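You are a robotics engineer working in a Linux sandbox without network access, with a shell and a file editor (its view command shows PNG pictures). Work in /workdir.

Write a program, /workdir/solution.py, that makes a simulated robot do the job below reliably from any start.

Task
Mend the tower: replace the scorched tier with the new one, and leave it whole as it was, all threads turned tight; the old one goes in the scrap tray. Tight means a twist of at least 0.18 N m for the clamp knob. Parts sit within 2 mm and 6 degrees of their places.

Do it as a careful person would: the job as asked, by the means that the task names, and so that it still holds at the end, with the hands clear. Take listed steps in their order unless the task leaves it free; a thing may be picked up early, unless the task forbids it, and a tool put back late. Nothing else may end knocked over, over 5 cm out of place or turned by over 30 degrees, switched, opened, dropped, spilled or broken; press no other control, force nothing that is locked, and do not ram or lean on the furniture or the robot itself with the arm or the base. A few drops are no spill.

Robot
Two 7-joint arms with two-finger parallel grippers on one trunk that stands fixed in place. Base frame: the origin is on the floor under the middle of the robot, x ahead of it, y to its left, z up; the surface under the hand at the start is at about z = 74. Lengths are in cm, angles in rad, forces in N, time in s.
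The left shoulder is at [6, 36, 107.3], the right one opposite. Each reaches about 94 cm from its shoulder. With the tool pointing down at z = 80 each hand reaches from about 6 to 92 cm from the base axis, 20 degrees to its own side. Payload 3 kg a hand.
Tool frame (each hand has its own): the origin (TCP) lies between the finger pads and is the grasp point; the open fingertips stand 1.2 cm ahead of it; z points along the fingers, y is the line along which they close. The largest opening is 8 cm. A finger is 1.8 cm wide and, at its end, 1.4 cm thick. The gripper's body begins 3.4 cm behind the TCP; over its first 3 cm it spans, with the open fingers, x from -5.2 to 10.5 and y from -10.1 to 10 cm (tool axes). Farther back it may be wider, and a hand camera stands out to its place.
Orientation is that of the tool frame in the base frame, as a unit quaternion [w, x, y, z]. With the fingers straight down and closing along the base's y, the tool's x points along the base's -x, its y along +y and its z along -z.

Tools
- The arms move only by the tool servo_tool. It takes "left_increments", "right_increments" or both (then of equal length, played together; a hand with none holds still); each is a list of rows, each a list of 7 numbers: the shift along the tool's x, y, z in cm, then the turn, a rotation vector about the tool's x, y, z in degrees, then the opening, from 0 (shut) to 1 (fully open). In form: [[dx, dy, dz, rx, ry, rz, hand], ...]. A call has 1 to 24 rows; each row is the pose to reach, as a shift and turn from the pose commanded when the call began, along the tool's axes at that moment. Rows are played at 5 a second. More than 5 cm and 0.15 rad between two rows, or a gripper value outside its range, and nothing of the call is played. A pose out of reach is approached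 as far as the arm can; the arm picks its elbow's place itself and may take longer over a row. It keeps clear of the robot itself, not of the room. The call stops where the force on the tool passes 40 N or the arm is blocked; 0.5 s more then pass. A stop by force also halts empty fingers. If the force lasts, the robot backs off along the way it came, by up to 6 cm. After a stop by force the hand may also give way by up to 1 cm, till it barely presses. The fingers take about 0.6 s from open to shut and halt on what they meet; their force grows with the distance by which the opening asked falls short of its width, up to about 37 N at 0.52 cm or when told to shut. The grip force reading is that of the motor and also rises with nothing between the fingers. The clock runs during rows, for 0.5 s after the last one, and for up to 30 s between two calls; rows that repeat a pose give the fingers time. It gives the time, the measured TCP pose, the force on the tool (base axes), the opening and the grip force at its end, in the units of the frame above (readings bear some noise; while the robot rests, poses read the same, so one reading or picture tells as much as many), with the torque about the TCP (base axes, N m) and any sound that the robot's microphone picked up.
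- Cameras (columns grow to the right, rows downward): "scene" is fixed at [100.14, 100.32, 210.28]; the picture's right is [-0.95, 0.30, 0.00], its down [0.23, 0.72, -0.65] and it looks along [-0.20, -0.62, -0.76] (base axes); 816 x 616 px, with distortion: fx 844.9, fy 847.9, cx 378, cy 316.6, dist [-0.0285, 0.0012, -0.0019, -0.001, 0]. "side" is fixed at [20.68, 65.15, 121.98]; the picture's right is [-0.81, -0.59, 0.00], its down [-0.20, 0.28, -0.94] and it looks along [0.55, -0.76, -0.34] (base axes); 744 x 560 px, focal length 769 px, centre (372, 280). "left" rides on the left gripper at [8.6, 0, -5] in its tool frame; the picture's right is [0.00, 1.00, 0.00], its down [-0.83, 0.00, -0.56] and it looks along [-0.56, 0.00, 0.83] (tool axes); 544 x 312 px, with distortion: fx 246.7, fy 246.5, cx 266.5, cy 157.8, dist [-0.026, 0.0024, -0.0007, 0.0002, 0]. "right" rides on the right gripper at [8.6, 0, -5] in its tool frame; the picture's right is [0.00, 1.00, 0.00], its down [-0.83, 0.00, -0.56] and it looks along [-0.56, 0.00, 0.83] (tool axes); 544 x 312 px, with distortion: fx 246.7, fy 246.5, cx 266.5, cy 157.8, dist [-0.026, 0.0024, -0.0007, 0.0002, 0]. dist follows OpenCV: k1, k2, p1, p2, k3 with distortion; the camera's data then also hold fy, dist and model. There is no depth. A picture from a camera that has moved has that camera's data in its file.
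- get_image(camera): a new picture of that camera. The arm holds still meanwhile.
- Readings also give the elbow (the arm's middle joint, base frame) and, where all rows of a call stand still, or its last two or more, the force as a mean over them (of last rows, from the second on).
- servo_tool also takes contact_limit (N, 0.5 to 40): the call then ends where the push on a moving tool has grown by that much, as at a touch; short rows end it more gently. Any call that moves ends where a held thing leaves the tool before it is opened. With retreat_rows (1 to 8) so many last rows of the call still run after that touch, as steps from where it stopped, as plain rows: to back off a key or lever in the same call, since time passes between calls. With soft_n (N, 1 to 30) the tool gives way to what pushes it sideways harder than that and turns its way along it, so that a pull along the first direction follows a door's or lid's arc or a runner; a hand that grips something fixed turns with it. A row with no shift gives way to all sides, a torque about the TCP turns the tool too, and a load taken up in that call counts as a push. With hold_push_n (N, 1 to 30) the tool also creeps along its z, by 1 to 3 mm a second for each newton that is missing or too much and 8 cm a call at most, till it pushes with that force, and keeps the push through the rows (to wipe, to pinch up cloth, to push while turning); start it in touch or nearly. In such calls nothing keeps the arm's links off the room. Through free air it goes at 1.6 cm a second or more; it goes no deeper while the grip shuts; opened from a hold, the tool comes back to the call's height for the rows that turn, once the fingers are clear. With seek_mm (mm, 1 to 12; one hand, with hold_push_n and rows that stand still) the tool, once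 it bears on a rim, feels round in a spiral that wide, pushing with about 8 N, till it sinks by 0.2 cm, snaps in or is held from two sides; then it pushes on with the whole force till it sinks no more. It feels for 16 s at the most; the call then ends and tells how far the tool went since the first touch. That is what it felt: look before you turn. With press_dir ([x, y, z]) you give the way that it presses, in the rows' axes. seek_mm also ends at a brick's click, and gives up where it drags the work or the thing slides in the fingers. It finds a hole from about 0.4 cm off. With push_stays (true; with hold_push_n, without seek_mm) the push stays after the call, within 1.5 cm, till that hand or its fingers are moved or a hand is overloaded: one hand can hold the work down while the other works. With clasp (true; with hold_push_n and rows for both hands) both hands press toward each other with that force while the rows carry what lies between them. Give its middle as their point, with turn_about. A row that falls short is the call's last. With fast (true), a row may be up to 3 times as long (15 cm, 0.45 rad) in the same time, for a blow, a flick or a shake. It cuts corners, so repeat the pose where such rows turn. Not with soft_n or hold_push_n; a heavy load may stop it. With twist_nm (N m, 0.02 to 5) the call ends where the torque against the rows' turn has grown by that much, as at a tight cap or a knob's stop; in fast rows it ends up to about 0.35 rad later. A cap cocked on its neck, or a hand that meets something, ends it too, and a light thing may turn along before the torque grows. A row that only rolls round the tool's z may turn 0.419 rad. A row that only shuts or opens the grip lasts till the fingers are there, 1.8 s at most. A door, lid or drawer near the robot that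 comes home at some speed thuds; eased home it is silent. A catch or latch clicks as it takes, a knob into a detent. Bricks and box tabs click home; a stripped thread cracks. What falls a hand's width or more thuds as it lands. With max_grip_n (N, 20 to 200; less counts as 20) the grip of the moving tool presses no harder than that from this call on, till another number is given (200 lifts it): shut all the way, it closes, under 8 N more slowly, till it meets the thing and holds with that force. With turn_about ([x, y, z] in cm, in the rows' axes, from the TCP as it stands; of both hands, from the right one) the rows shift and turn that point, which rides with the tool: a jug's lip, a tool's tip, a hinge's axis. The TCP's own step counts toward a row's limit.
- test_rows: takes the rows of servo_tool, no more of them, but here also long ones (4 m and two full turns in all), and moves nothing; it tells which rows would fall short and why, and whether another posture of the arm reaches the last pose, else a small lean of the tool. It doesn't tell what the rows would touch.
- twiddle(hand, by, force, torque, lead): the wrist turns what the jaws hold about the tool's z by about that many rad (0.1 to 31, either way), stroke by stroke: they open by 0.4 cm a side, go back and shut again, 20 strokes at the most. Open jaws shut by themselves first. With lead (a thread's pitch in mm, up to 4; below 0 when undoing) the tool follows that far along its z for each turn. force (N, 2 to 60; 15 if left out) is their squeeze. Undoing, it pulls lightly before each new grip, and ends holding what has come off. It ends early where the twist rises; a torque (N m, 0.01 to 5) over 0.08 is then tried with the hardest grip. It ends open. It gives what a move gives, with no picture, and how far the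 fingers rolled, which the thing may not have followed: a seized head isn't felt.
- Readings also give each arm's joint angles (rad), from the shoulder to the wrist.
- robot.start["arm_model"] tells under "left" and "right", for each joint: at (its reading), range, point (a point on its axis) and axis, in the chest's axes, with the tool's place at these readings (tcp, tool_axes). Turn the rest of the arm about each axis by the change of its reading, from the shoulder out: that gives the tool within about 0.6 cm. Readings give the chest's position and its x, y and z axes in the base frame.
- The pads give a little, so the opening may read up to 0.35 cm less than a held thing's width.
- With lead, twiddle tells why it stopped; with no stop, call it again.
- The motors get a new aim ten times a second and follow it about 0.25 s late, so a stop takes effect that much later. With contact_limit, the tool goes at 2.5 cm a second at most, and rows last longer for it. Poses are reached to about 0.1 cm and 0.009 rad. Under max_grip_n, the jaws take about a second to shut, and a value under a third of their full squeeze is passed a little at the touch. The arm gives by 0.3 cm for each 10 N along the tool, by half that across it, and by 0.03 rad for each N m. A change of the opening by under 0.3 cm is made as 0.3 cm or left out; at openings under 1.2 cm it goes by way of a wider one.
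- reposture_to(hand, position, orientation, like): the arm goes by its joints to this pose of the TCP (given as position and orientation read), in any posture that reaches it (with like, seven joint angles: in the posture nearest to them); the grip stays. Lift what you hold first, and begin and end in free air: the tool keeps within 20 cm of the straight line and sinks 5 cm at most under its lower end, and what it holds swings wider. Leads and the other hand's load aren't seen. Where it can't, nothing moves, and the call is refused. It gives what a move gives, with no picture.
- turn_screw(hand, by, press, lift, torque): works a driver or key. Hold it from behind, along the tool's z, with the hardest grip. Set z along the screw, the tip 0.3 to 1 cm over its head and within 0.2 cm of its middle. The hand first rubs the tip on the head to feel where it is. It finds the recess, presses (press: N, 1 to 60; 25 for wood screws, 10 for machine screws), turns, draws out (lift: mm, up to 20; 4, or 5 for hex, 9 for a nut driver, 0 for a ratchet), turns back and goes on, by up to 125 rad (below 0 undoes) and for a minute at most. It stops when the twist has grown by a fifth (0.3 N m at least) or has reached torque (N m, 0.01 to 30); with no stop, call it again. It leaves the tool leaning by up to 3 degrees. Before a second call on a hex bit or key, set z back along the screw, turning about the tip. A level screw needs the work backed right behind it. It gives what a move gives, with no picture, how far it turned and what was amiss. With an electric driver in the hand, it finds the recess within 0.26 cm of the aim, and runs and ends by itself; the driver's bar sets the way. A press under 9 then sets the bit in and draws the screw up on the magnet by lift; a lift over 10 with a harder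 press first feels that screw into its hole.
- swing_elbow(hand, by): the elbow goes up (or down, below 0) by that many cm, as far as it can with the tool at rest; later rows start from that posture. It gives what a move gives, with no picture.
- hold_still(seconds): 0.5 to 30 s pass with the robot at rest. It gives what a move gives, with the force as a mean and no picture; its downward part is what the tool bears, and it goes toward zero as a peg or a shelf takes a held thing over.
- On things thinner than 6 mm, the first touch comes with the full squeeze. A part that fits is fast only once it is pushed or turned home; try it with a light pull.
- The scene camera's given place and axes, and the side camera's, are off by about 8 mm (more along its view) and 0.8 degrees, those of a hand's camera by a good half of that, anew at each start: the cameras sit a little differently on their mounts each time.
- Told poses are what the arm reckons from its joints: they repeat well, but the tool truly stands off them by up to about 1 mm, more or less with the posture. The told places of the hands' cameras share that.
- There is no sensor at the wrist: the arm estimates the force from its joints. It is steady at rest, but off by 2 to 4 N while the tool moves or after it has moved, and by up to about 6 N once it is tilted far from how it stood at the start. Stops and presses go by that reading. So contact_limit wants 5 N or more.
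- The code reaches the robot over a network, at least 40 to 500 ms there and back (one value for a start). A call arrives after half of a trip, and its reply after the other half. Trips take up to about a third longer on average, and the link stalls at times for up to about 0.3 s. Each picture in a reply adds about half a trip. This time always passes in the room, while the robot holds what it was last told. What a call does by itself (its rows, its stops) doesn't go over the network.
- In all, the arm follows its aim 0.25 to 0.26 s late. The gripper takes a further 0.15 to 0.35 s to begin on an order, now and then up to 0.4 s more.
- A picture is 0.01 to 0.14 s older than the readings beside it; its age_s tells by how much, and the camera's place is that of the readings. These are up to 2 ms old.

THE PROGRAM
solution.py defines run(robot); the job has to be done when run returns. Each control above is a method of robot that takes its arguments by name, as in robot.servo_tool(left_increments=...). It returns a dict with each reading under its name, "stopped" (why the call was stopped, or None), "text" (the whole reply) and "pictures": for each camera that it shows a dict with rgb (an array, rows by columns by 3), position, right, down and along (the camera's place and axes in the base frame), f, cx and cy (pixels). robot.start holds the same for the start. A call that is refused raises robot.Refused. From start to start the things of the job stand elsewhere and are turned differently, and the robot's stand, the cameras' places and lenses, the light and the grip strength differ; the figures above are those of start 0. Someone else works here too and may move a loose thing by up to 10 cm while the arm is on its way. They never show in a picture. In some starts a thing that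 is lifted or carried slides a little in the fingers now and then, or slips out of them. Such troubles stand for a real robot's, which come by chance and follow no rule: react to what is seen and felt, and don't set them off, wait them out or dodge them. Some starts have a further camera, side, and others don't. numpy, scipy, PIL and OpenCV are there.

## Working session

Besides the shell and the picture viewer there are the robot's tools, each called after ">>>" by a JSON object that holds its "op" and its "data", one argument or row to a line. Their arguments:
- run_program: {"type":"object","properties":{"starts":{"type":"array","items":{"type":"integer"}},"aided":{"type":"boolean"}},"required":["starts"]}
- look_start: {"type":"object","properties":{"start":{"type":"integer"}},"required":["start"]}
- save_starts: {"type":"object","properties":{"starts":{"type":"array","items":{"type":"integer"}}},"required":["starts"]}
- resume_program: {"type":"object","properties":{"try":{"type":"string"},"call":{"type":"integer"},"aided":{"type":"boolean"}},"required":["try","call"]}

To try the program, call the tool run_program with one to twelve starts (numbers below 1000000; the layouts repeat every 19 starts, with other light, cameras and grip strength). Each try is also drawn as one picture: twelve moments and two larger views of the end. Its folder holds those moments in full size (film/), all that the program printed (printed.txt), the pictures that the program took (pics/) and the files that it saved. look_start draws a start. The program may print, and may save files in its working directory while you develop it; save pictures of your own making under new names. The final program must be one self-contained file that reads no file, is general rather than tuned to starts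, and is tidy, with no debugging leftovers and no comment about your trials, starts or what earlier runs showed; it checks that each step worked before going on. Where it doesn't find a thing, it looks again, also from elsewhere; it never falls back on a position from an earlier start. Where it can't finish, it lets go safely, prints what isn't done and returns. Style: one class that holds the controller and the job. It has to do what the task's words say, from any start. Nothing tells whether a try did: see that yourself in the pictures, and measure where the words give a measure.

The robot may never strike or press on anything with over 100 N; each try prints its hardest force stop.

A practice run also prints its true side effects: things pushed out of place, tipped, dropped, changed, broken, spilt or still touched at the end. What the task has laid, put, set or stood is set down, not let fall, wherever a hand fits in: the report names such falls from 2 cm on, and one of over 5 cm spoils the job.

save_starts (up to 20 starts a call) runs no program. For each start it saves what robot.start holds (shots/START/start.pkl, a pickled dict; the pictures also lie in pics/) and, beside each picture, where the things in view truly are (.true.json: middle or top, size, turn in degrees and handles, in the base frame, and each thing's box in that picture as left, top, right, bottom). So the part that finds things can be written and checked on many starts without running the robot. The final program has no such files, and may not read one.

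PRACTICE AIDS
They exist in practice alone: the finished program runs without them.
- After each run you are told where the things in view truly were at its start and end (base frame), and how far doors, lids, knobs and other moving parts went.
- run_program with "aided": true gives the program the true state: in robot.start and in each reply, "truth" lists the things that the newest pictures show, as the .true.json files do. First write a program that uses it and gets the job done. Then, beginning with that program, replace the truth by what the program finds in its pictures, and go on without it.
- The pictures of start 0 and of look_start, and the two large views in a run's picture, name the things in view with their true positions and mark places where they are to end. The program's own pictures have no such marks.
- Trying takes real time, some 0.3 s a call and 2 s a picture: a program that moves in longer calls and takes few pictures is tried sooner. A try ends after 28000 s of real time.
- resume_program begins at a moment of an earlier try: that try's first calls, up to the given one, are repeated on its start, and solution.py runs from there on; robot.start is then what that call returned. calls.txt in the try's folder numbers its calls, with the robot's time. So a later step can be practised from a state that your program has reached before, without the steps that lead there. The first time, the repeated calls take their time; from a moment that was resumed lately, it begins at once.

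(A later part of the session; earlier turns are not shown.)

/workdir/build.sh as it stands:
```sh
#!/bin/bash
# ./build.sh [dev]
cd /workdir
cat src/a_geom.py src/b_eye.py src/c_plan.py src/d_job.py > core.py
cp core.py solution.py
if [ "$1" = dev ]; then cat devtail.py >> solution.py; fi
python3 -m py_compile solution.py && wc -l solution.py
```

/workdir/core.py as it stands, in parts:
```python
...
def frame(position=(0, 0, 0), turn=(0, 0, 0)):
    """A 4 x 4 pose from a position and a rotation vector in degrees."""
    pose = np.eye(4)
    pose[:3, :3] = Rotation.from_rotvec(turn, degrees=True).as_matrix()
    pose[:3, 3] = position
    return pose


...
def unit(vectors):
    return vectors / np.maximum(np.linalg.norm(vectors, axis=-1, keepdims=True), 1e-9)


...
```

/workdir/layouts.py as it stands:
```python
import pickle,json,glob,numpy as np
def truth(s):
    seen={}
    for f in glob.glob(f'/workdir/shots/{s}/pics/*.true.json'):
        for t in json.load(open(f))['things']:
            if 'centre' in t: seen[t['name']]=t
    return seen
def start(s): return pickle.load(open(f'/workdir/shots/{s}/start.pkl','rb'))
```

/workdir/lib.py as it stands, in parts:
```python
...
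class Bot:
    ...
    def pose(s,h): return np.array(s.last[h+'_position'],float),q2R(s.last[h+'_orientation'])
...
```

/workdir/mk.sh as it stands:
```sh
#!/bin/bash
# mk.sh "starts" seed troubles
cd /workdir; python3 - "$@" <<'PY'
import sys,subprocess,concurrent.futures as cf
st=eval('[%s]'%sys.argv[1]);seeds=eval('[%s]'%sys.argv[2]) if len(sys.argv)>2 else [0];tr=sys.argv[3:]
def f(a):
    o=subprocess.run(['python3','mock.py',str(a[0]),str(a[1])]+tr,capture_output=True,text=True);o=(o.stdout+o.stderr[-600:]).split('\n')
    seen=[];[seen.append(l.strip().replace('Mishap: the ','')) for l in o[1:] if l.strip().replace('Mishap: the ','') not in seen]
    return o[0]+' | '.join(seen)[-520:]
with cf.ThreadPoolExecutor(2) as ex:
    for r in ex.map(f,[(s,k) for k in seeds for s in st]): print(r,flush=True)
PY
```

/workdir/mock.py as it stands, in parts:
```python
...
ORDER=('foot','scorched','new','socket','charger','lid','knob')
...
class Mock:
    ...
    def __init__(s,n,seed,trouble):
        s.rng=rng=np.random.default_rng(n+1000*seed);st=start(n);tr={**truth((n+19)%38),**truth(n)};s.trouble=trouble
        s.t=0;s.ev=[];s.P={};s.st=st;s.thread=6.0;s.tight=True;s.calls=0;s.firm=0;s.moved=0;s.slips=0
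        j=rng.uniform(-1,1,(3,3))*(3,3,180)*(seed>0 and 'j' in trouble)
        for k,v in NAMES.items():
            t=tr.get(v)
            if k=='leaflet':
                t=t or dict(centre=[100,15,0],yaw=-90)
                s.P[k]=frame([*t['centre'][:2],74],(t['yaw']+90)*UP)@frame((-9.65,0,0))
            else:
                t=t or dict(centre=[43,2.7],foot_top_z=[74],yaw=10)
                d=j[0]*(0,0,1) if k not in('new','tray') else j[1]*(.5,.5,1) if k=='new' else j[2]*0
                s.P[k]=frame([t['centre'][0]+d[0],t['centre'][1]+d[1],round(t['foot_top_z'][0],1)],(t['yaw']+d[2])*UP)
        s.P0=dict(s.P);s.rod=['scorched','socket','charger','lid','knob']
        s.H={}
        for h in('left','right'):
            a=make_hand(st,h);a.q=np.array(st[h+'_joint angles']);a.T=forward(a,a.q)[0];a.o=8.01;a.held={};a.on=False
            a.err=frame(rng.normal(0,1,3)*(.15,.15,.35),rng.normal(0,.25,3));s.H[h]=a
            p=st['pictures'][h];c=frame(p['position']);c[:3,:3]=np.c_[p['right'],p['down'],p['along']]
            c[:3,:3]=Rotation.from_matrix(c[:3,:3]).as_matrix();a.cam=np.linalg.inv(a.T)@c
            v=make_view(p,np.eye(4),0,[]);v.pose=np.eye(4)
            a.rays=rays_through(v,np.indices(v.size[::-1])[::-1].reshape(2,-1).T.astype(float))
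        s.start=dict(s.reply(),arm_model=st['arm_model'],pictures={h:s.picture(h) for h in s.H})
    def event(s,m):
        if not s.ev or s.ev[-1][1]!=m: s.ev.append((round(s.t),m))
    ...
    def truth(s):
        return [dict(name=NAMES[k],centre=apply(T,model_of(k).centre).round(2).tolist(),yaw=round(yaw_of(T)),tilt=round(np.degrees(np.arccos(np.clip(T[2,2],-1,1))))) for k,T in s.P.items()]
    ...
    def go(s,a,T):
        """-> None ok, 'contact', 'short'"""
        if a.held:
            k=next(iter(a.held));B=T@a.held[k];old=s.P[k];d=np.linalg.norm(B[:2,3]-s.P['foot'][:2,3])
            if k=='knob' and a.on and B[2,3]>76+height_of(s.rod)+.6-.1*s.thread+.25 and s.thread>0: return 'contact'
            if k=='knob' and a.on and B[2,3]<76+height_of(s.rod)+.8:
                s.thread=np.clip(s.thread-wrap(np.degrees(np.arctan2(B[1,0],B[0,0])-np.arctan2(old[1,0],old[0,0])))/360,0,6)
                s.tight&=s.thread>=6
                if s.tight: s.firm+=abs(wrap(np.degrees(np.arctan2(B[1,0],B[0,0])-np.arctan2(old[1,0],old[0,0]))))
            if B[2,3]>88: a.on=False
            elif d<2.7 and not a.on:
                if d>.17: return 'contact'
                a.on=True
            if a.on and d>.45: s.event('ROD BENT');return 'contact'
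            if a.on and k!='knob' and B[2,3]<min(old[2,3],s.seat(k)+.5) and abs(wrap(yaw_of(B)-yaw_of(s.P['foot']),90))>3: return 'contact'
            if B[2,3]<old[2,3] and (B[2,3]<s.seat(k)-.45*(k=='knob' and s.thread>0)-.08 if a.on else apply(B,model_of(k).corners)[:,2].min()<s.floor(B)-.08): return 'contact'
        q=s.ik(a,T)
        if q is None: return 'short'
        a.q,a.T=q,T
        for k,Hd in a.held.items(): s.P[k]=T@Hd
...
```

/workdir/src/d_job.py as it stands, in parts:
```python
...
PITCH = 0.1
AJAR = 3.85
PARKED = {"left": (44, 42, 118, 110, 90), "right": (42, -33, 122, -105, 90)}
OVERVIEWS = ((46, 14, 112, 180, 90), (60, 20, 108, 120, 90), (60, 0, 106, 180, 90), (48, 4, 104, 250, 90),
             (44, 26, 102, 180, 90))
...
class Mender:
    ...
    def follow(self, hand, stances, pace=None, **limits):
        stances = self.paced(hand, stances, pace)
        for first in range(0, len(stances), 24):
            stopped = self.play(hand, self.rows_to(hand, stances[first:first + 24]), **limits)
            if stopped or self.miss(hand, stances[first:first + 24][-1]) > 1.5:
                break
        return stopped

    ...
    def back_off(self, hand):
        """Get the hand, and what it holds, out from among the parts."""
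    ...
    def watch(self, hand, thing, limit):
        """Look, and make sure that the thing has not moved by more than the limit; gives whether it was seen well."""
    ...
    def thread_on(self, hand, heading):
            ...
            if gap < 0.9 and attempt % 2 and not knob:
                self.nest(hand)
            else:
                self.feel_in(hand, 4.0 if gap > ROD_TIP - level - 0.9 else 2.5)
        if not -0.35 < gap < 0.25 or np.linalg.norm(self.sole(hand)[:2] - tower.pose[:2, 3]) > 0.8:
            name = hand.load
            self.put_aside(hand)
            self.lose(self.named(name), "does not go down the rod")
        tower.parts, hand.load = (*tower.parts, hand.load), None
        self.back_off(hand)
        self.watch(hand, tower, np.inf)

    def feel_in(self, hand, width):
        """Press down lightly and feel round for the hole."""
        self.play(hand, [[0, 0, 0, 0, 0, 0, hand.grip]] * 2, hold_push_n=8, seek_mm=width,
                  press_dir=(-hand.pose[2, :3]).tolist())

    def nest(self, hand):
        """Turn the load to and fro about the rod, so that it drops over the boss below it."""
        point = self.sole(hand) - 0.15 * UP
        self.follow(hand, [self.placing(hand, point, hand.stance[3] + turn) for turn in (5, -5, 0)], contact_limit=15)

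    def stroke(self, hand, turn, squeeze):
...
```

```bash
cd /workdir; ps aux --sort=-%cpu | head -8 | cut -c1-150; awk '$1>=283 && $1<=294' mk/3_2/log.txt | cut -c1-200; awk '$1>=253 && $1<=312' mk/7_2/log.txt | cut -c1-200
```

```text
USER       PID %CPU %MEM    VSZ   RSS TTY      STAT START   TIME COMMAND
root      5740  0.4  0.0      0     0 ?        R    05:40   0:35 [kdamond.0]
root         1  0.2  0.3  66060 13852 ?        S<Ll Dec23   1:56 /process_api --firecracker-init --addr 0.0.0.0:2024 --max-ws-buffer-size 32768 --bloc
root      6753  0.0  0.0      0     0 ?        I    07:00   0:01 [kworker/0:2-virtio_vsock]
root      6821  0.0  0.0      0     0 ?        I    07:18   0:00 [kworker/1:0-virtio_vsock]
  283    #156 servo l 1  [46.19, -23.95, 76.74] F [0, 0, 0] T0.00 o 7.17 q [0.8, 1.0, 0.2, 1.4, -0.4, 0.8, -1.7] e12  
  285    #157 servo l 6  [45.38, -24.18, 87.21] F [0, 0, 0] T0.00 o 7.17 q [0.8, 0.8, 0.2, 1.5, -0.3, 0.9, -1.7] e15  
  285   look v045 [ 45. -24.  87.  15.  85.] | sock [-0.03  0.   -0.  ] y0 n222 s0.99 e0.14*; new [ 0. -0.  0.] y-0 n194 s1.00 e0.13*
  285 STEP call 158 ['fo'] ['knob', 'lid', 'charger', 'socket', 'scorched', 'new'] cpu 64 real 97
  285  plan new left (30, 2.7) from 15 to foot [55.07  0.6 ] 24
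  285  pick new left [ 45.04 -24.26  76.7   14.85  30.  ] tilt 0
  286    #159 servo l 1  [45.38, -24.18, 87.21] F [0, 0, 0] T0.00 o 8.0 q [0.8, 0.8, 0.2, 1.5, -0.3, 0.9, -1.7] e15  
  289    #160 servo l 10  [45.03, -24.26, 78.7] F [0, 0, 0] T0.00 o 8.0 q [1.3, 1.0, -0.2, 1.5, -1.1, 1.0, -0.8] e6  
  289   look v046 [ 45. -24.  79.  15.  30.] | foot [-0.03 -0.01 -0.  ] y1 n144 s1.00 e0.19*; tray [ 0.01  0.02 -0.  ] y0 n67 s1.00 e0.19; sock [-0.02 -0.01 -0.  ] y0 n173 s1.00 e0.14*; new [-0. -0.  
  291    #162 servo l 2  [40.01, -25.6, 79.7] F [0, 0, 0] T0.00 o 8.0 q [1.4, 1.0, -0.2, 1.5, -1.1, 1.1, -0.8] e6  
  292    #163 servo l 1  [41.26, -25.27, 78.95] F [0, 0, 0] T0.00 o 8.0 q [1.4, 1.0, -0.2, 1.5, -1.1, 1.1, -0.8] e6  
  292   look v047 [ 41. -25.  79.  15.  30.] | foot [-0.03 -0.01 -0.  ] y1 n135 s1.00 e0.21; tray [ 0.01  0.02 -0.  ] y0 n49 s1.00 e0.23; sock [-0.02 -0.   -0.  ] y0 n198 s1.00 e0.14*; new [-0.01 -0. 
  293    #165 servo l 2 {'contact_limit': 12} [45.02, -24.26, 76.7] F [0, 0, 0] T0.00 o 8.0 q [1.3, 1.0, -0.2, 1.4, -1.1, 1.0, -0.8] e6  
  294    #166 servo l 1  [45.02, -24.26, 76.7] F [0, 0, 0] T0.00 o 5.37 q [1.3, 1.0, -0.2, 1.4, -1.1, 1.0, -0.8] e6  
  253    #134 servo r 16  [76.87, -6.63, 94.0] F [0, 0, 0] T0.00 o 4.62 q [0.6, 0.9, -0.3, 1.1, 0.3, 1.2, 0.9] e-22  
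  253  identify v040 ['foot [-0.   -0.01 -0.  ] y0 e0.2', 'tray [-0.    0.01  0.  ] y0 e0.1', 'new [ 0.03 -0.02 -0.  ] y0 e0.1', 'leaf [ 0.01 -0.    0.  ] y0 e0.2', 'knob [-0.02 -0.02 -0.  ] y-22 e0.2
  253 STEP call 135 ['fo'] ['new', 'knob', 'lid', 'charger', 'socket', 'scorched'] cpu 61 real 123
  253  pick scorched right [84.77  0.33 77.3  -4.76 36.  ] tilt -90
  254    #136 servo r 1  [76.87, -6.63, 94.0] F [0, 0, 0] T0.00 o 8.0 q [0.6, 0.9, -0.3, 1.1, 0.3, 1.2, 0.9] e-22  
  260    #137 servo r 24  [71.08, -4.91, 92.64] F [0, 0, 0] T0.00 o 8.0 q [0.7, 0.7, -0.1, 1.5, -0.7, 1.1, -1.2] e-19  
  262    #138 servo r 9  [79.78, 0.75, 79.3] F [0, 0, 0] T0.00 o 8.0 q [0.7, 1.1, -0.3, 1.2, -1.4, 0.3, -1.2] e-18  
  263   look v041 [80.  1. 79. -5. 36.] | tray [ 0.02 -0.02  0.  ] y0 n46 s1.00 e0.13*; scor [-0.01 -0.01 -0.  ] y0 tilt179/180 n79 s1.00 e0.12*
  264    #140 servo r 2  [76.32, 1.02, 83.47] F [0, 0, 0] T0.00 o 8.0 q [0.8, 1.0, -0.4, 1.4, -1.4, 0.3, -1.1] e-17  
  266    #141 servo r 4  [81.15, 0.61, 79.94] F [0, 0, 0] T0.00 o 8.0 q [0.6, 1.1, -0.3, 1.2, -1.3, 0.3, -1.2] e-19  
  266   look v042 [81.  1. 80. -5. 36.] | tray [ 0.02 -0.02  0.  ] y0 n44 s1.00 e0.14*; scor [-0.01 -0.01 -0.  ] y0 tilt179/180 n61 s1.00 e0.12*
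  267    #143 servo r 2 {'contact_limit': 12} [84.78, 0.31, 77.3] F [0, 0, 0] T0.00 o 8.0 q [0.5, 1.3, -0.2, 0.9, -1.2, 0.3, -1.4] e-21  
  268    #144 servo r 1  [84.78, 0.31, 77.3] F [0, 0, 0] T0.00 o 5.37 q [0.5, 1.3, -0.2, 0.9, -1.2, 0.3, -1.4] e-21  
  270    #145 servo r 4  [84.79, 0.31, 80.31] F [0, 0, 0] T0.00 o 5.37 q [0.5, 1.3, -0.2, 1.0, -1.2, 0.3, -1.5] e-21  
  270   look v043 [85.  0. 80. -5. 36.] | HOLD n21 s1.00 d[-0.    0.01  0.  ] r[-0.1 -0.1  0.2] scor [ 0.   -0.    0.01] y0 tilt179/180; tray [ 0.02 -0.02  0.  ] y0 n17 s1.00 e10.04
  270 STEP call 146 ['fo'] ['new', 'knob', 'lid', 'charger', 'socket'] cpu 63 real 127
  273    #147 servo r 11  [67.48, -14.86, 83.07] F [0, 0, 0] T0.00 o 5.37 q [-0.1, 0.7, 0.5, 1.9, -0.5, 0.7, -2.3] e-35  
  275    #148 repos r 0  [67.47, -14.84, 83.07] F [0, 0, 0] T0.00 o 5.37 q [0.2, 0.6, 0.1, 1.9, -0.2, 0.6, -2.5] e-29  
  278    #149 servo r 9  [54.13, -26.5, 79.2] F [0, 0, 0] T0.00 o 4.62 q [-0.1, 0.6, 0.2, 2.0, 0.1, 1.1, -2.8] e-36 the held thing left the tool 
  278 MISHAP the scorched part slipped out of the right hand
  278 STEP call 149 ['fo'] ['new', 'knob', 'lid', 'charger', 'socket'] cpu 63 real 128
  280    #150 servo r 7  [53.05, -26.21, 94.0] F [0, 0, 0] T0.00 o 4.62 q [-0.0, 0.0, 0.2, 2.4, -0.0, 0.7, -2.5] e-34  
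  284    #152 servo r 16  [53.04, -26.22, 94.0] F [0, 0, 0] T0.00 o 4.62 q [-0.0, 0.0, 0.2, 2.4, -0.0, 0.7, -0.8] e-34  
  289    #154 servo r 16  [53.05, -26.21, 94.0] F [0, 0, 0] T0.00 o 4.62 q [-0.0, 0.0, 0.2, 2.4, -0.0, 0.7, 1.0] e-34  
  289  identify v046 ['foot [-0.   -0.01 -0.  ] y0 e0.2', 'tray [ 0.02 -0.02  0.  ] y0 e0.1', 'new [ 0.03 -0.02 -0.  ] y0 e0.2', 'leaf [-0.03  0.01  0.  ] y0 e0.1', 'knob [-0.02 -0.02 -0.  ] y-22 e0.2
  289 STEP call 155 ['fo'] ['new', 'knob', 'lid', 'charger', 'socket', 'scorched'] cpu 79 real 161
  289  pick scorched left [ 53.49 -28.06  76.7   13.88  36.  ] tilt 0
  293    #156 servo r 17  [42.93, -32.43, 120.46] F [0, 0, 0] T0.00 o 4.62 q [0.2, -0.6, -0.1, 2.3, -0.0, 1.4, -1.0] e-39  
  295    #157 repos r 0  [42.9, -32.46, 120.45] F [0, 0, 0] T0.00 o 4.62 q [-0.3, -0.6, 0.3, 2.3, 0.2, 1.5, -1.2] e-30  
  296    #158 servo r 2  [42.0, -33.0, 122.0] F [0, 0, 0] T0.00 o 4.62 q [-0.2, -0.6, 0.2, 2.3, 0.1, 1.5, -1.4] e-31  
  297    #159 servo l 1  [44.01, 42.01, 118.0] F [0, 0, 0] T0.00 o 8.0 q [0.0, -0.6, -0.1, 2.3, -0.1, 1.4, -1.3] e37  
  300    #160 servo l 10  [44.58, 10.22, 102.96] F [0, 0, 0] T0.00 o 8.0 q [0.3, -0.1, 0.4, 2.3, -0.4, 1.1, -1.0] e32  
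  302    #161 repos l 0  [44.55, 10.23, 102.95] F [0, 0, 0] T0.00 o 8.0 q [0.7, -0.1, 0.0, 2.3, -0.4, 1.1, -1.0] e33  
  306    #162 servo l 13  [45.28, -30.11, 82.88] F [0, 0, 0] T0.00 o 8.0 q [1.2, 1.0, 0.1, 1.2, -1.2, 1.1, -1.0] e7  
  306   look v047 [ 45. -30.  83.  14.  36.] | new [ 0.03 -0.02 -0.  ] y0 n30 s1.00 e0.26; lid [ 0.01 -0.03  0.  ] y0 n93 s1.00 e0.23; char [-0.06 -0.05 -0.  ] y-0 n165 s1.00 e0.18*; scor [ 0. -0. -0.
  308    #164 servo l 4  [49.96, -28.94, 79.35] F [0, 0, 0] T0.00 o 8.0 q [1.1, 1.1, 0.0, 1.1, -1.2, 1.1, -1.1] e7  
  308   look v048 [ 50. -29.  79.  14.  36.] | new [ 0.03 -0.02 -0.  ] y0 n33 s1.00 e0.21; lid [ 0.01 -0.03  0.  ] y0 n41 s1.00 e0.24; char [-0.06 -0.07 -0.  ] y-0 n50 s1.00 e0.19*; scor [ 0.  0. -0.]
  309    #166 servo l 2 {'contact_limit': 12} [53.49, -28.06, 76.7] F [0, 0, 0] T0.00 o 8.0 q [1.1, 1.2, 0.0, 1.0, -1.2, 1.0, -1.1] e7  
  310    #167 servo l 1  [53.49, -28.06, 76.7] F [0, 0, 0] T0.00 o 5.37 q [1.1, 1.2, 0.0, 1.0, -1.2, 1.0, -1.1] e7  
  312    #168 servo l 4  [53.49, -28.06, 79.7] F [0, 0, 0] T0.00 o 5.37 q [1.1, 1.2, 0.0, 1.1, -1.2, 1.0, -1.1] e8  
  312   look v049 [ 53. -28.  80.  14.  36.] | HOLD n42 s1.00 d[-0.02  0.   -0.01] r[-0.  -0.6 -0.2] scor [ 0.    0.   -0.01] y-0 tilt89/90; new [-0.02  0.02 -0.  ] y0 n86 s1.00 e0.17*; lid [ 0.01 -0.
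  312 STEP call 169 ['fo'] ['new', 'knob', 'lid', 'charger', 'socket'] cpu 81 real 165
```

```bash
cd /workdir; ps -eo pid,ppid,args | grep -E "python3.13 (-|mock)" | grep -v " -I " | grep -v grep | cut -c1-140; cat mk_c.txt | cut -c1-9 | tr '\n' ' '
```

```text
0 2 OK  [ 1 2 OK  [ 2 2 OK  [ 3 2 OK  [ 4 2 FAIL  5 2 OK  [ 6 2 OK  [ 7 2 FAIL  8 2 OK  [ 9 2 OK  [ 10 2 OK     13 2 FAIL 14 2 OK   15 2 OK   16 2 OK   17 2 OK   18 2 OK   0 3 OK  [ 
```

```bash
cd /workdir; tail -n 8 mk_c.txt | cut -c1-700; grep -E "STEP|plan|pick|MISHAP|identify|UNWIND" mk/13_2/log.txt | tail -30 | cut -c1-200
```

```text
13 2 FAIL [(138, '(slide)'), (200, '(moved foot)'), (226, '(slide)'), (275, '(slip scorched)'), (275, '(lies tilt 90)'), (319, '(slide)'), (406, '(slip new)'), (406, '(lies tilt 180)'), (499, '(slide)')] ach. | foot part is out of the hands' reach. | Traceback (most recent call last): | File "<string>", line 173, in run | File "<string>", line 1503, in work | File "<string>", line 1485, in attempt | File "<string>", line 156, in step | RuntimeError: too long |  | robot 817 s, real 465 s, calls 444
14 2 OK  [(113, '(moved new)'), (146, '(moved knob)'), (171, '(slide)'), (295, '(slip socket)'), (399, '(slide)')] socket part slipped out of the left hand. | The tower is mended. | robot 525 s, real 198 s, calls 279 | 
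15 2 OK  [(145, '(slip socket)'), (208, '(slide)'), (289, '(seek 0.43)'), (305, '(slide)'), (323, '(seek 0.20)'), (339, '(slide)')] socket part slipped out of the left hand. | The tower is mended. | robot 506 s, real 151 s, calls 275 | 
16 2 OK  [(172, '(slip scorched)'), (205, '(slide)'), (289, '(slip new)'), (289, '(lies tilt 180)'), (390, '(slide)'), (404, '(seek 0.24)'), (421, '(slide)'), (437, '(seek 0.19)'), (452, '(slide)'), (471, '(seek 0.19)'), (489, '(slide)')] scorched part slipped out of the left hand. | new part slipped out of the left hand. | The tower is mended. | robot 658 s, real 124 s, calls 351 | 
17 2 OK  [(125, '(slip lid)'), (156, '(lies tilt 179)'), (251, '(moved lid)'), (299, '(moved knob)'), (395, '(slide)')] lid part slipped out of the right hand. | The tower is mended. | robot 608 s, real 103 s, calls 328 | 
18 2 OK  [(152, '(slide)'), (213, '(slip scorched)'), (213, '(lies tilt 90)'), (268, '(moved new)'), (279, '(slide)'), (343, '(slip socket)'), (343, '(lies tilt 90)'), (376, '(slide)'), (418, '(moved charger)'), (418, '(slide)')] scorched part slipped out of the left hand. | (unwind) | new part has been moved. | socket part slipped out of the right hand. | charger part has been moved. | The tower is mended. | robot 653 s, real 114 s, calls 339 | 
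0 3 OK  [(126, '(slide)'), (283, '(slip socket)'), (283, '(lies tilt 90)'), (339, '(slip socket)'), (339, '(lies tilt 90)'), (389, '(moved lid)')] socket part slipped out of the right hand. | The tower is mended. | robot 613 s, real 114 s, calls 344 | 
  716  plan knob NO WAY
  716 MISHAP the foot part is out of the hands' reach
  716 STEP call 402 ['fo', 'ne', 'so', 'ch', 'li'] ['knob', 'scorched'] cpu 208 real 391
  733  identify v120 ['tray [-0. -0. -0.] y0 e0.2', 'leaf [ 0.01 -0.01  0.  ] y0 e0.2', 'knob [ 0.  0. -0.] y-1 e0.2', 'scor [-0.  0. -0.] y0 e0.2', 'foot [ 0.01  0.   -0.  ] y0 e0.1'] missing []
  733 STEP call 409 ['fo', 'ne', 'so', 'ch', 'li'] ['knob', 'scorched'] cpu 219 real 405
  733  plan knob NO WAY
  733 MISHAP the foot part is out of the hands' reach
  733 STEP call 409 ['fo', 'ne', 'so', 'ch', 'li'] ['knob', 'scorched'] cpu 220 real 406
  750  identify v123 ['tray [-0. -0. -0.] y0 e0.2', 'leaf [ 0.01 -0.01  0.  ] y0 e0.2', 'knob [ 0.  0. -0.] y-1 e0.2', 'scor [-0.  0. -0.] y0 e0.2', 'foot [ 0.01  0.   -0.  ] y0 e0.1'] missing []
  750 STEP call 416 ['fo', 'ne', 'so', 'ch', 'li'] ['knob', 'scorched'] cpu 232 real 418
  750  plan knob NO WAY
  750 MISHAP the foot part is out of the hands' reach
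  750 STEP call 416 ['fo', 'ne', 'so', 'ch', 'li'] ['knob', 'scorched'] cpu 233 real 418
  767  identify v126 ['tray [-0. -0. -0.] y0 e0.2', 'leaf [ 0.01 -0.01  0.  ] y0 e0.2', 'knob [ 0.  0. -0.] y-1 e0.2', 'scor [-0.  0. -0.] y0 e0.2', 'foot [ 0.01  0.   -0.  ] y0 e0.1'] missing []
  767 STEP call 423 ['fo', 'ne', 'so', 'ch', 'li'] ['knob', 'scorched'] cpu 243 real 429
  767  plan knob NO WAY
  767 MISHAP the foot part is out of the hands' reach
  767 STEP call 423 ['fo', 'ne', 'so', 'ch', 'li'] ['knob', 'scorched'] cpu 244 real 430
  783  identify v129 ['tray [-0. -0. -0.] y0 e0.2', 'leaf [ 0.01 -0.01  0.  ] y0 e0.2', 'knob [ 0.  0. -0.] y-1 e0.2', 'scor [-0.  0. -0.] y0 e0.2', 'foot [ 0.01  0.   -0.  ] y0 e0.1'] missing []
  783 STEP call 430 ['fo', 'ne', 'so', 'ch', 'li'] ['knob', 'scorched'] cpu 255 real 441
  783  plan knob NO WAY
  783 MISHAP the foot part is out of the hands' reach
  783 STEP call 430 ['fo', 'ne', 'so', 'ch', 'li'] ['knob', 'scorched'] cpu 255 real 442
  800  identify v132 ['tray [-0. -0. -0.] y0 e0.2', 'leaf [ 0.01 -0.01  0.  ] y0 e0.2', 'knob [ 0.  0. -0.] y-1 e0.2', 'scor [-0.  0. -0.] y0 e0.2', 'foot [ 0.01  0.   -0.  ] y0 e0.1'] missing []
  800 STEP call 437 ['fo', 'ne', 'so', 'ch', 'li'] ['knob', 'scorched'] cpu 267 real 453
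  800  plan knob NO WAY
  800 MISHAP the foot part is out of the hands' reach
  800 STEP call 437 ['fo', 'ne', 'so', 'ch', 'li'] ['knob', 'scorched'] cpu 267 real 454
  817  identify v135 ['tray [-0. -0. -0.] y0 e0.2', 'leaf [ 0.01 -0.01  0.  ] y0 e0.2', 'knob [ 0.  0. -0.] y-1 e0.2', 'scor [-0.  0. -0.] y0 e0.2', 'foot [ 0.01  0.   -0.  ] y0 e0.1'] missing []
  817 STEP call 444 ['fo', 'ne', 'so', 'ch', 'li'] ['knob', 'scorched'] cpu 278 real 465
```

```bash
cd /workdir; kill 7101 7268 7269 2>/dev/null; pkill -f "mock.py"; grep -E "plan|TRUTH tower foot" mk/13_2/log.txt | head -40 | cut -c1-200; grep -E "look" mk/13_2/log.txt | sed -n '100,102p' | cut -c1-200; grep -h -E "TRUTH" runs/0[12]*/log.txt | grep -E "foot|tray" | cut -c1-120
```

```text
    9  plan knob left (90, 2.0) from 105 to spot [73. 24.] 105
   90  plan knob left (90, 2.0) from -8 to spot [73. 27.] 0
   99  plan lid left (90, 1.5) from 66 to spot [79. 33.] 60
  112  plan lid left (90, 1.5) from 66 to spot [79. 33.] 60
  122  plan charger left (90, 2.1) from 156 to spot [64. 21.] 150
  136  plan charger left (90, 2.1) from 156 to spot [64. 21.] 150
  146  plan socket right (30, 2.7) from 66 to spot [ 79. -12.] 60
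  166  plan socket right (30, 2.7) from 66 to spot [ 79. -12.] 60
  194  plan socket right (30, 2.7) from 66 to spot [ 79. -12.] 60
  201    TRUTH tower foot [82.1, 12.8, 81.0] -> [81.25, 6.42, 81.0] -131 0 hands [44.0, 42.01, 118.0] [42.02, -33.01, 122.0]
  205  plan socket left (30, 2.7) from 49 to spot [52. 18.] 45
  222  plan socket left (30, 2.7) from 49 to spot [52. 18.] 45
  233  plan scorched left (30, 2.7) from 49 to spot [ 49. -15.] 30
  246  plan scorched left (30, 2.7) from 49 to spot [ 49. -15.] 30
  257  plan scorched left (90, 2.7) from 30 to tray [63.  -6.5] 69
  270  plan scorched left (90, 2.7) from 30 to tray [63.  -6.5] 69
  337  plan scorched left (70, 2.7) from 150 to tray [63.   -6.49] 69
  352  plan scorched left (70, 2.7) from 150 to tray [63.   -6.49] 69
  364  plan new right (30, 2.7) from 91 to foot [81.24  6.42] 49
  398  plan new right (30, 2.7) from 92 to foot [81.26  6.43] 49
  514  plan new left (30, 2.7) from 15 to foot [81.25  6.42] 49
  533  plan new left (30, 2.7) from 15 to foot [81.25  6.42] 49
  551  plan socket left (30, 2.7) from 45 to foot [81.25  6.41] 49
  562  plan socket left (30, 2.7) from 45 to foot [81.25  6.41] 49
  578  plan charger left (105, 2.25) from 60 to foot [81.25  6.42] 139
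  592  plan charger left (105, 2.25) from 60 to foot [81.25  6.42] 139
  605  plan lid left (105, 1.65) from -120 to foot [81.25  6.42] 139
  620  plan lid left (105, 1.65) from -120 to foot [81.25  6.42] 139
  634  plan knob NO WAY
  649  plan knob NO WAY
  666  plan knob NO WAY
  683  plan knob NO WAY
  699  plan knob NO WAY
  716  plan knob NO WAY
  733  plan knob NO WAY
  750  plan knob NO WAY
  767  plan knob NO WAY
  783  plan knob NO WAY
  800  plan knob NO WAY
```

```bash
cd /workdir; sed -i 's/^PARKED = .*/PARKED = {"left": (41, 42, 130, 110, 90), "right": (40, -33, 131, -105, 90)}/' src/d_job.py; python3 - <<'E'
p='mock.py';s=open(p).read()
a="        s.P0=dict(s.P);"
s=s.replace(a,"""        if os.environ.get('OUT'):
            d=float(os.environ['OUT'])*unit((s.P['foot'][:3,3]-(6,36,74)))
            for k in ORDER:
                if k!='new': s.P[k]=frame(d)@s.P[k]
"""+a)
open(p,'w').write(s)
E
./build.sh dev; for o in 0.4 0.7; do OUT=$o python3 mock.py 13 ${o#0.} x | cut -c1-300 | head -4 & done; wait;  for o in 0.9 1.2; do OUT=$o python3 mock.py 13 ${o#*.} x | cut -c1-300 | head -4 & done; wait; python3 - <<'E'
from layouts import truth
import numpy as np
for s in range(19):
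    t={**truth(s+19),**truth(s)}['tower foot']['centre']
    print(s,t[:2],round(np.hypot(t[0]-6,t[1]-36),1),round(np.hypot(t[0]-6,t[1]+36),1),end=' | ')
E
```

```text
1701 solution.py
13 7 FAIL [] 
   s going.
   Mishap: the left hand did not get where it was going.
   Mishap: the left hand did not get where it was going.
13 4 OK  [] 
   The tower is mended.
   robot 480 s, real 69 s, calls 256
13 9 FAIL [] 
   ap: the foot part is out of the hands' reach.
   Mishap: the foot part is out of the hands' reach.
   Mishap: the foot part is out of the hands' reach.
13 2 FAIL [] 
   ap: the foot part is out of the hands' reach.
   Mishap: the foot part is out of the hands' reach.
   Mishap: the foot part is out of the hands' reach.
0 [65.0, -0.9] 69.6 68.7 | 1 [67.6, 8.6] 67.4 76.1 | 2 [67.3, 11.0] 66.2 77.2 | 3 [55.1, 0.6] 60.5 61.2 | 4 [69.7, 9.9] 68.8 78.5 | 5 [65.4, 2.2] 68.3 70.6 | 6 [54.5, 11.4] 54.4 67.8 | 7 [66.2, 12.4] 64.7 77.2 | 8 [64.8, 20.1] 60.9 81.3 | 9 [57.7, 13.4] 56.4 71.5 | 10 [63.2, 11.1] 62.4 74.1 | 11 [62.6, 11.9] 61.5 74.1 | 12 [74.7, 14.0] 72.1 85.0 | 13 [82.1, 12.8] 79.6 90.4 | 14 [61.2, 14.1] 59.4 74.5 | 15 [69.6, 17.2] 66.3 82.9 | 16 [72.1, 7.1] 72.1 78.9 | 17 [67.9, 4.8] 69.3 74.1 | 18 [65.2, 3.6] 67.5 71.2 | 
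```

```bash
cd /workdir; python3 - <<'E'
p='src/d_job.py';s=open(p).read()
def rep(a,b):
    global s
    assert s.count(a)==1,a
    s=s.replace(a,b)
rep('''        tower.parts, hand.load = (*tower.parts, hand.load), None
        self.back_off(hand)
        self.watch(hand, tower, np.inf)
''','''        tower.parts, hand.load = (*tower.parts, hand.load), None
        if tower.parts[-1] == "new":
            self.draw_near(hand)
        self.back_off(hand)
        self.watch(hand, tower, np.inf)

    def draw_near(self, hand):
        """Slide the foot a little closer by the tier in the fingers, if the knob would be at the end of the reach."""
        way = min((other.shoulder[:2] - hand.stance[:2] for other in self.hands), key=np.linalg.norm)
        excess, start = np.linalg.norm(way) - EASY_REACH, hand.stance
        if excess > 0.3:
            self.follow(hand, [start + np.pad(min(excess, 3.0) * unit(way), (0, 3))], pace=0.25, contact_limit=25)
            self.tower.pose = frame((*(hand.stance - start)[:2], 0)) @ self.tower.pose
''')
rep("other.shoulder[:2] - hand.stance[:2] for","other.shoulder[:2] - self.tower.pose[:2, 3] for")
rep("AJAR = 3.85\n","AJAR = 3.85\nEASY_REACH = 78.0\n")
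open(p,'w').write(s)
p='mock.py';s=open(p).read()
rep('''            if a.on and d>.45: s.event('ROD BENT');return 'contact'
''','''            if a.on and d>.2 and k=='new' and B[2,3]<76.1: s.P['foot']=frame([*(B-old)[:2,3],0])@s.P['foot'];d=0;s.event('(drawn)')
            if a.on and d>.45: s.event('ROD BENT');return 'contact'
''')
open(p,'w').write(s)
E
./build.sh dev; awk 'length>120 {print FILENAME":"FNR": "length}' src/*.py; ./mk.sh "13,3" "0,2" jmsdt
```

```text
1712 solution.py
13 0 FAIL [(116, '(slide)'), (138, '(slip charger)'), (138, '(lies tilt 180)'), (202, '(slide)'), (214, 'HIT table left'), (264, '(slip scorched)'), (336, '(moved new)'), (341, '(slide)'), (379, '(drawn)'), (401, '(slide)'), (415, '(moved lid)'), (475, '(slide)'), (484, 'FALL knob 14.0')] not get where it was going. | knob part cannot be made out. | right hand did not get where it was going. | knob part is no longer where it was. | knob part is out of the hands' reach. | Not done: the tower is not put together with the new tier; the knob is not tight. | robot 1021 s, real 174 s, calls 555 | 
3 0 OK  [(109, '(slip lid)'), (109, '(lies tilt 180)'), (161, '(slide)'), (238, '(moved lid)'), (248, '(moved new)'), (303, '(slip scorched)'), (303, '(lies tilt 0)'), (334, '(slide)'), (513, '(seek 0.28)'), (524, '(seek 0.00)'), (614, '(slide)')] lid part slipped out of the right hand. | (unwind) | scorched part slipped out of the right hand. | right hand met something as it came down. | knob part does not go down the rod. | The tower is mended. | robot 742 s, real 70 s, calls 392 | 
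13 2 FAIL [(138, '(slide)'), (268, '(moved tray)'), (374, '(moved new)')] foot part cannot be made out. | Not done: the scorched tier is not in the tray; the tower is not put together with the new tier; the knob is not tight. | robot 678 s, real 114 s, calls 301 | 
3 2 FAIL [(1, '(moved new)'), (158, '(moved charger)'), (184, '(slip socket)'), (184, '(lies tilt 0)'), (255, '(slide)'), (305, '(slip new)'), (305, '(lies tilt 0)'), (420, '(slide)'), (458, 'FALL knob 14.1')] part is out of the hands' reach. | knob part is out of the hands' reach. | Not done: the tower is not put together with the new tier; the knob is not tight. | robot 824 s, real 152 s, calls 444 | 
```

```bash
cd /workdir; awk '$1>=440 && $1<=462' mk/3_2/log.txt | cut -c1-220; echo; grep -n -m3 -B14 "MISHAP the foot" mk/13_2/log.txt | cut -c1-220 | head -60
```

```text
  442    #259 servo l 17  [66.99, 3.06, 86.52] F [0, 0, 0] T0.00 o 8.0 q [0.6, 0.7, -0.1, 1.6, 0.1, 0.8, -2.7] e22  
  442   look v077 [67.  3. 87.  0. 90.] | foot [-0.  0. -0.] y1 n285 s1.00 e0.15; knob [-0.  0. -0.] y22 n39 s1.00 e0.15*
  444    #261 servo l 4  [66.99, 2.98, 80.5] F [0, 0, 0] T0.00 o 8.0 q [0.6, 0.8, -0.1, 1.6, 0.1, 0.8, -2.7] e21  
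  444   look v078 [67.  3. 80.  0. 90.] | foot [-0.  0. -0.] y1 n122 s0.99 e0.17; knob [-0.    0.01 -0.  ] y24 n38 s1.00 e0.14*
  445    #263 servo l 2 {'contact_limit': 12} [67.0, 3.0, 75.99] F [0, 0, 0] T0.00 o 8.0 q [0.6, 0.9, -0.1, 1.6, 0.1, 0.7, -2.7] e21  
  446    #264 servo l 1  [67.0, 3.0, 75.99] F [0, 0, 0] T0.00 o 2.9 q [0.6, 0.9, -0.1, 1.6, 0.1, 0.7, -2.7] e21  
  448    #265 servo l 4  [67.0, 3.0, 79.0] F [0, 0, 0] T0.00 o 2.9 q [0.6, 0.8, -0.1, 1.6, 0.1, 0.7, -2.7] e21  
  448   look v079 [67.  3. 79.  0. 90.] | HOLD n22 s1.00 d[ 0.02  0.01 -0.01] r[-0.3 -0.1 -0. ] knob [-0.    0.    0.01] y22
  448 STEP call 266 ['fo', 'ne', 'so', 'ch', 'li'] ['scorched'] cpu 56 real 55
  448  plan knob left (90, 2.0) from 0 to foot [55.1   0.61] 0
  452    #267 servo l 12  [55.11, 0.61, 99.99] F [0, 0, 0] T0.00 o 2.9 q [0.7, 0.2, -0.1, 1.9, 0.0, 1.0, -2.5] e26  
  452   look v080 [ 55.   1. 100.   0.  90.] | HOLD n23 s0.17 d[0.38 0.01 0.27] r[-0.1  0.1  0. ] knob [-0.  0. -0.] y22; foot [-0. -0. -0.] y1 n189 s1.00 e0.15*
  454    #269 servo l 5  [55.1, 0.6, 91.99] F [0, 0, 0] T0.00 o 2.9 q [0.7, 0.4, -0.1, 2.0, 0.0, 0.8, -2.5] e24  
  454   look v081 [55.  1. 92.  0. 90.] | HOLD n21 s0.62 d[ 0.02  0.   -0.01] r[-0.3  0.1 -0. ] knob [-0.  0. -0.] y22; foot [ 0.  0. -0.] y1 n272 s0.99 e0.13*
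  455    #271 servo l 1  [55.1, 0.6, 90.49] F [0, 0, 0] T0.00 o 2.9 q [0.7, 0.4, -0.1, 2.0, 0.0, 0.8, -2.5] e24  
  457    #272 servo l 4 {'contact_limit': 7} [55.1, 0.6, 89.63] F [0, 0, 0] T0.00 o 2.9 q [0.7, 0.4, -0.1, 2.0, 0.0, 0.7, -2.5] e24 the force on the tool changed by as much as was asked 
  457   lowered gap 0.14 knob [-0.52  0.   -0.42] y22
  458    TRUTH clamp knob [55.62, 0.6, 89.26] -> [55.62, 0.6, 75.2] 68 0 hands [55.1, 0.6, 89.63] [39.99, -33.0, 130.99]
  458    #273 servo l 1  [55.1, 0.6, 89.63] F [0, 0, 0] T0.00 o 4.7 q [0.7, 0.4, -0.1, 2.0, 0.0, 0.7, -2.5] e24  
  460    #274 servo l 6  [55.11, 0.61, 100.13] F [0, 0, 0] T0.00 o 4.7 q [0.7, 0.2, -0.1, 1.9, 0.0, 1.0, -2.5] e26  
  460   look v082 [ 55.   1. 100.   0.  90.] | foot [ 0.  0. -0.] y1 n210 s0.85 e0.15
  460 STEP call 275 ['fo', 'ne', 'so', 'ch', 'li', 'kn'] ['scorched'] cpu 58 real 57

91-  139    #70 servo l 12  [64.01, 21.0, 78.6] F [0, 0, 0] T0.00 o 5.37 q [0.5, 0.6, -0.3, 2.0, 0.3, 0.5, -0.5] e25  
92-  140   look v020 [ 64.  21.  79. 150.  90.] | HOLD n141 s1.00 d[ 0.33 -0.    0.01] r[ 0.   2.3 -0.1] char [ 0.23 -0.13  0.01] y-0 tilt0/2; knob [ 0.    0.01 -0.  ] y-0 n34 s1.00 e0.19*; lid [-0.  0. -0.] y-0 n64 s1.0
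93-  141    #72 servo l 1  [64.0, 21.0, 77.9] F [0, 0, 0] T0.00 o 5.37 q [0.5, 0.6, -0.3, 2.0, 0.3, 0.5, -0.5] e25  
94-  143    #73 servo l 5 {'contact_limit': 7} [64.0, 21.0, 76.15] F [0, 0, 0] T0.00 o 5.37 q [0.5, 0.7, -0.3, 2.0, 0.3, 0.5, -0.5] e25 the force on the tool changed by as much as was asked 
95-  143   lowered gap 0.05 char [ 0.23 -0.13  0.  ] y-0 tilt0/2
96-  144    #74 servo l 1  [64.0, 21.0, 76.15] F [0, 0, 0] T0.00 o 7.17 q [0.5, 0.7, -0.3, 2.0, 0.3, 0.5, -0.5] e25  
97-  146    #75 servo l 6  [64.0, 21.0, 86.65] F [0, 0, 0] T0.00 o 7.17 q [0.6, 0.5, -0.3, 2.0, 0.2, 0.7, -0.4] e27  
98-  146   look v021 [ 64.  21.  87. 150.  90.] | foot [-0.  0.  0.] y-0 n228 s1.00 e0.19; tray [ 0.   -0.02  0.  ] y-0 n73 s1.00 e0.24; new [ 0.01  0.   -0.  ] y1 n215 s1.00 e0.17*; knob [ 0.    0.01 -0.  ] y2 n39 s1.00
99-  146 STEP call 76 ['fo', 'sc', 'so'] ['new', 'knob', 'lid', 'charger'] cpu 17 real 16
100-  146  plan socket right (30, 2.7) from 66 to spot [ 79. -12.] 60
101-  146  pick socket right [81.69 11.89 82.3  65.75 30.  ] tilt 0
102-  148    #77 servo l 4  [60.13, 24.52, 95.37] F [0, 0, 0] T0.00 o 7.17 q [0.6, 0.2, -0.4, 2.2, 0.1, 0.8, -0.5] e31  
103-  150    #78 repos l 0  [60.14, 24.52, 95.37] F [0, 0, 0] T0.00 o 7.17 q [0.2, 0.2, 0.0, 2.2, -0.0, 0.8, -0.4] e33  
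104-  153    #79 servo l 12  [41.0, 42.0, 130.0] F [0, 0, 0] T0.00 o 7.17 q [0.1, -0.6, -0.2, 2.0, -0.1, 1.7, -1.3] e39  
105:  153 MISHAP the foot part cannot be made out
--
107-  157    #80 servo l 17  [82.12, 12.84, 94.0] F [0, 0, 0] T0.00 o 7.17 q [0.3, 1.1, -0.0, 0.8, 0.0, 1.3, 1.0] e27  
108-  161    #82 servo l 16  [82.1, 12.8, 94.0] F [0, 0, 0] T0.00 o 7.17 q [0.2, 1.1, 0.2, 0.8, -0.2, 1.3, -0.7] e28  
109-  166    #84 servo l 15  [82.1, 12.8, 94.0] F [0, 0, 0] T0.00 o 7.17 q [0.1, 1.1, 0.4, 0.8, -0.4, 1.4, -2.4] e29  
110-  168    #85 repos l 0  [82.09, 12.8, 94.0] F [0, 0, 0] T0.00 o 7.17 q [0.3, 1.0, 0.0, 0.8, -0.0, 1.3, -2.5] e27  
111-  169    #86 servo l 1  [82.1, 12.8, 94.0] F [0, 0, 0] T0.00 o 7.17 q [0.3, 1.0, 0.0, 0.8, -0.0, 1.3, -2.5] e27  
112-  169  identify v024 ['tray [ 0.   -0.02  0.  ] y-0 e0.2', 'new [ 0.01  0.   -0.  ] y1 e0.2', 'leaf [-0.02 -0.    0.  ] y0 e0.2', 'knob [ 0.    0.01 -0.  ] y2 e0.2', 'lid [-0.  0. -0.] y-0 e0.2', 'char [-0.01  0.   -
113-  169 STEP call 87 ['fo', 'sc', 'so'] ['new', 'knob', 'lid', 'charger'] cpu 22 real 21
114-  169  plan socket right (30, 2.7) from 66 to spot [ 79. -12.] 60
115-  169  pick socket right [81.69 11.89 82.3  65.76 30.  ] tilt 0
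116-  173    #88 servo l 16  [40.98, 41.97, 130.0] F [0, 0, 0] T0.00 o 7.17 q [0.1, -0.6, -0.2, 2.0, -0.1, 1.7, -1.3] e38  
117-  176    #89 servo r 9  [55.32, -15.36, 111.92] F [0, 0, 0] T0.00 o 8.0 q [-0.0, -0.1, 0.4, 2.0, 0.0, 1.2, -1.8] e-33  
118-  178    #90 repos r 0  [55.3, -15.34, 111.92] F [0, 0, 0] T0.00 o 8.0 q [0.4, -0.1, 0.0, 2.0, 0.0, 1.2, -1.8] e-34  
119-  180    #91 servo r 10  [72.26, 4.18, 89.2] F [0, 0, 0] T0.00 o 8.0 q [0.5, 1.0, 0.1, 1.1, -0.1, 1.1, -2.5] e-21  
120-  181   look v025 [72.  4. 89. -2. 90.] | tray [ 0.   -0.02  0.  ] y-0 n138 s0.99 e1.24; new [ 0.01  0.   -0.  ] y1 n201 s1.00 e1.22; knob [ 0.    0.01 -0.  ] y2 n18 s1.00 e1.59; char [-0.01  0.   -0.  ] y0 n174 s1.0
121:  181 MISHAP the foot part cannot be made out
122-  181 STEP call 92 ['fo', 'sc', 'so'] ['new', 'knob', 'lid', 'charger'] cpu 23 real 22
123-  185    #93 servo r 17  [40.02, -33.02, 131.0] F [0, 0, 0] T0.00 o 8.0 q [0.2, -0.6, -0.1, 2.0, -0.0, 1.7, -1.2] e-39  
124-  189    #94 servo l 17  [82.1, 12.8, 94.0] F [0, 0, 0] T0.00 o 7.17 q [0.3, 1.0, 0.0, 0.8, -0.0, 1.3, 1.0] e27  
125-  194    #96 servo l 16  [82.1, 12.8, 94.0] F [0, 0, 0] T0.00 o 7.17 q [0.2, 1.1, 0.2, 0.8, -0.2, 1.3, -0.7] e28  
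126-  197    #98 servo l 12  [82.1, 12.8, 94.0] F [0, 0, 0] T0.00 o 7.17 q [0.1, 1.1, 0.4, 0.8, -0.4, 1.4, -2.0] e29  
127-  199    #99 repos l 0  [82.1, 12.8, 94.0] F [0, 0, 0] T0.00 o 7.17 q [0.3, 1.0, 0.0, 0.8, -0.0, 1.3, -2.1] e27  
128-  201    #100 servo l 5  [82.1, 12.8, 94.0] F [0, 0, 0] T0.00 o 7.17 q [0.3, 1.0, 0.1, 0.8, -0.0, 1.3, -2.5] e27  
129-  201  identify v028 ['tray [ 0.   -0.02  0.  ] y-0 e0.2', 'new [ 0.01  0.   -0.  ] y1 e0.2', 'leaf [-0.02 -0.    0.  ] y0 e0.2', 'knob [ 0.    0.01 -0.  ] y2 e0.2', 'lid [-0.  0. -0.] y-0 e0.2', 'char [-0.01  0.   -
130-  201 STEP call 101 ['fo', 'sc', 'so'] ['new', 'knob', 'lid', 'charger'] cpu 27 real 27
131-  201  plan socket right (30, 2.7) from 66 to spot [ 79. -12.] 60
132-  201  pick socket right [81.69 11.89 82.3  65.77 30.  ] tilt 0
133-  205    #102 servo l 16  [40.98, 41.99, 130.0] F [0, 0, 0] T0.00 o 7.17 q [0.0, -0.6, -0.1, 2.0, -0.1, 1.7, -1.3] e37  
134-  210    #103 servo r 17  [72.25, 4.19, 89.2] F [0, 0, 0] T0.00 o 8.0 q [0.5, 1.0, 0.1, 1.1, -0.1, 1.1, -2.5] e-21  
135-  210   look v029 [72.  4. 89. -2. 90.] | tray [ 0.   -0.02  0.  ] y-0 n138 s0.99 e1.24; new [ 0.01  0.   -0.  ] y1 n201 s1.00 e1.22; knob [ 0.    0.01 -0.  ] y2 n18 s1.00 e1.59; char [-0.01  0.   -0.  ] y0 n174 s1.0
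136:  210 MISHAP the foot part cannot be made out
```

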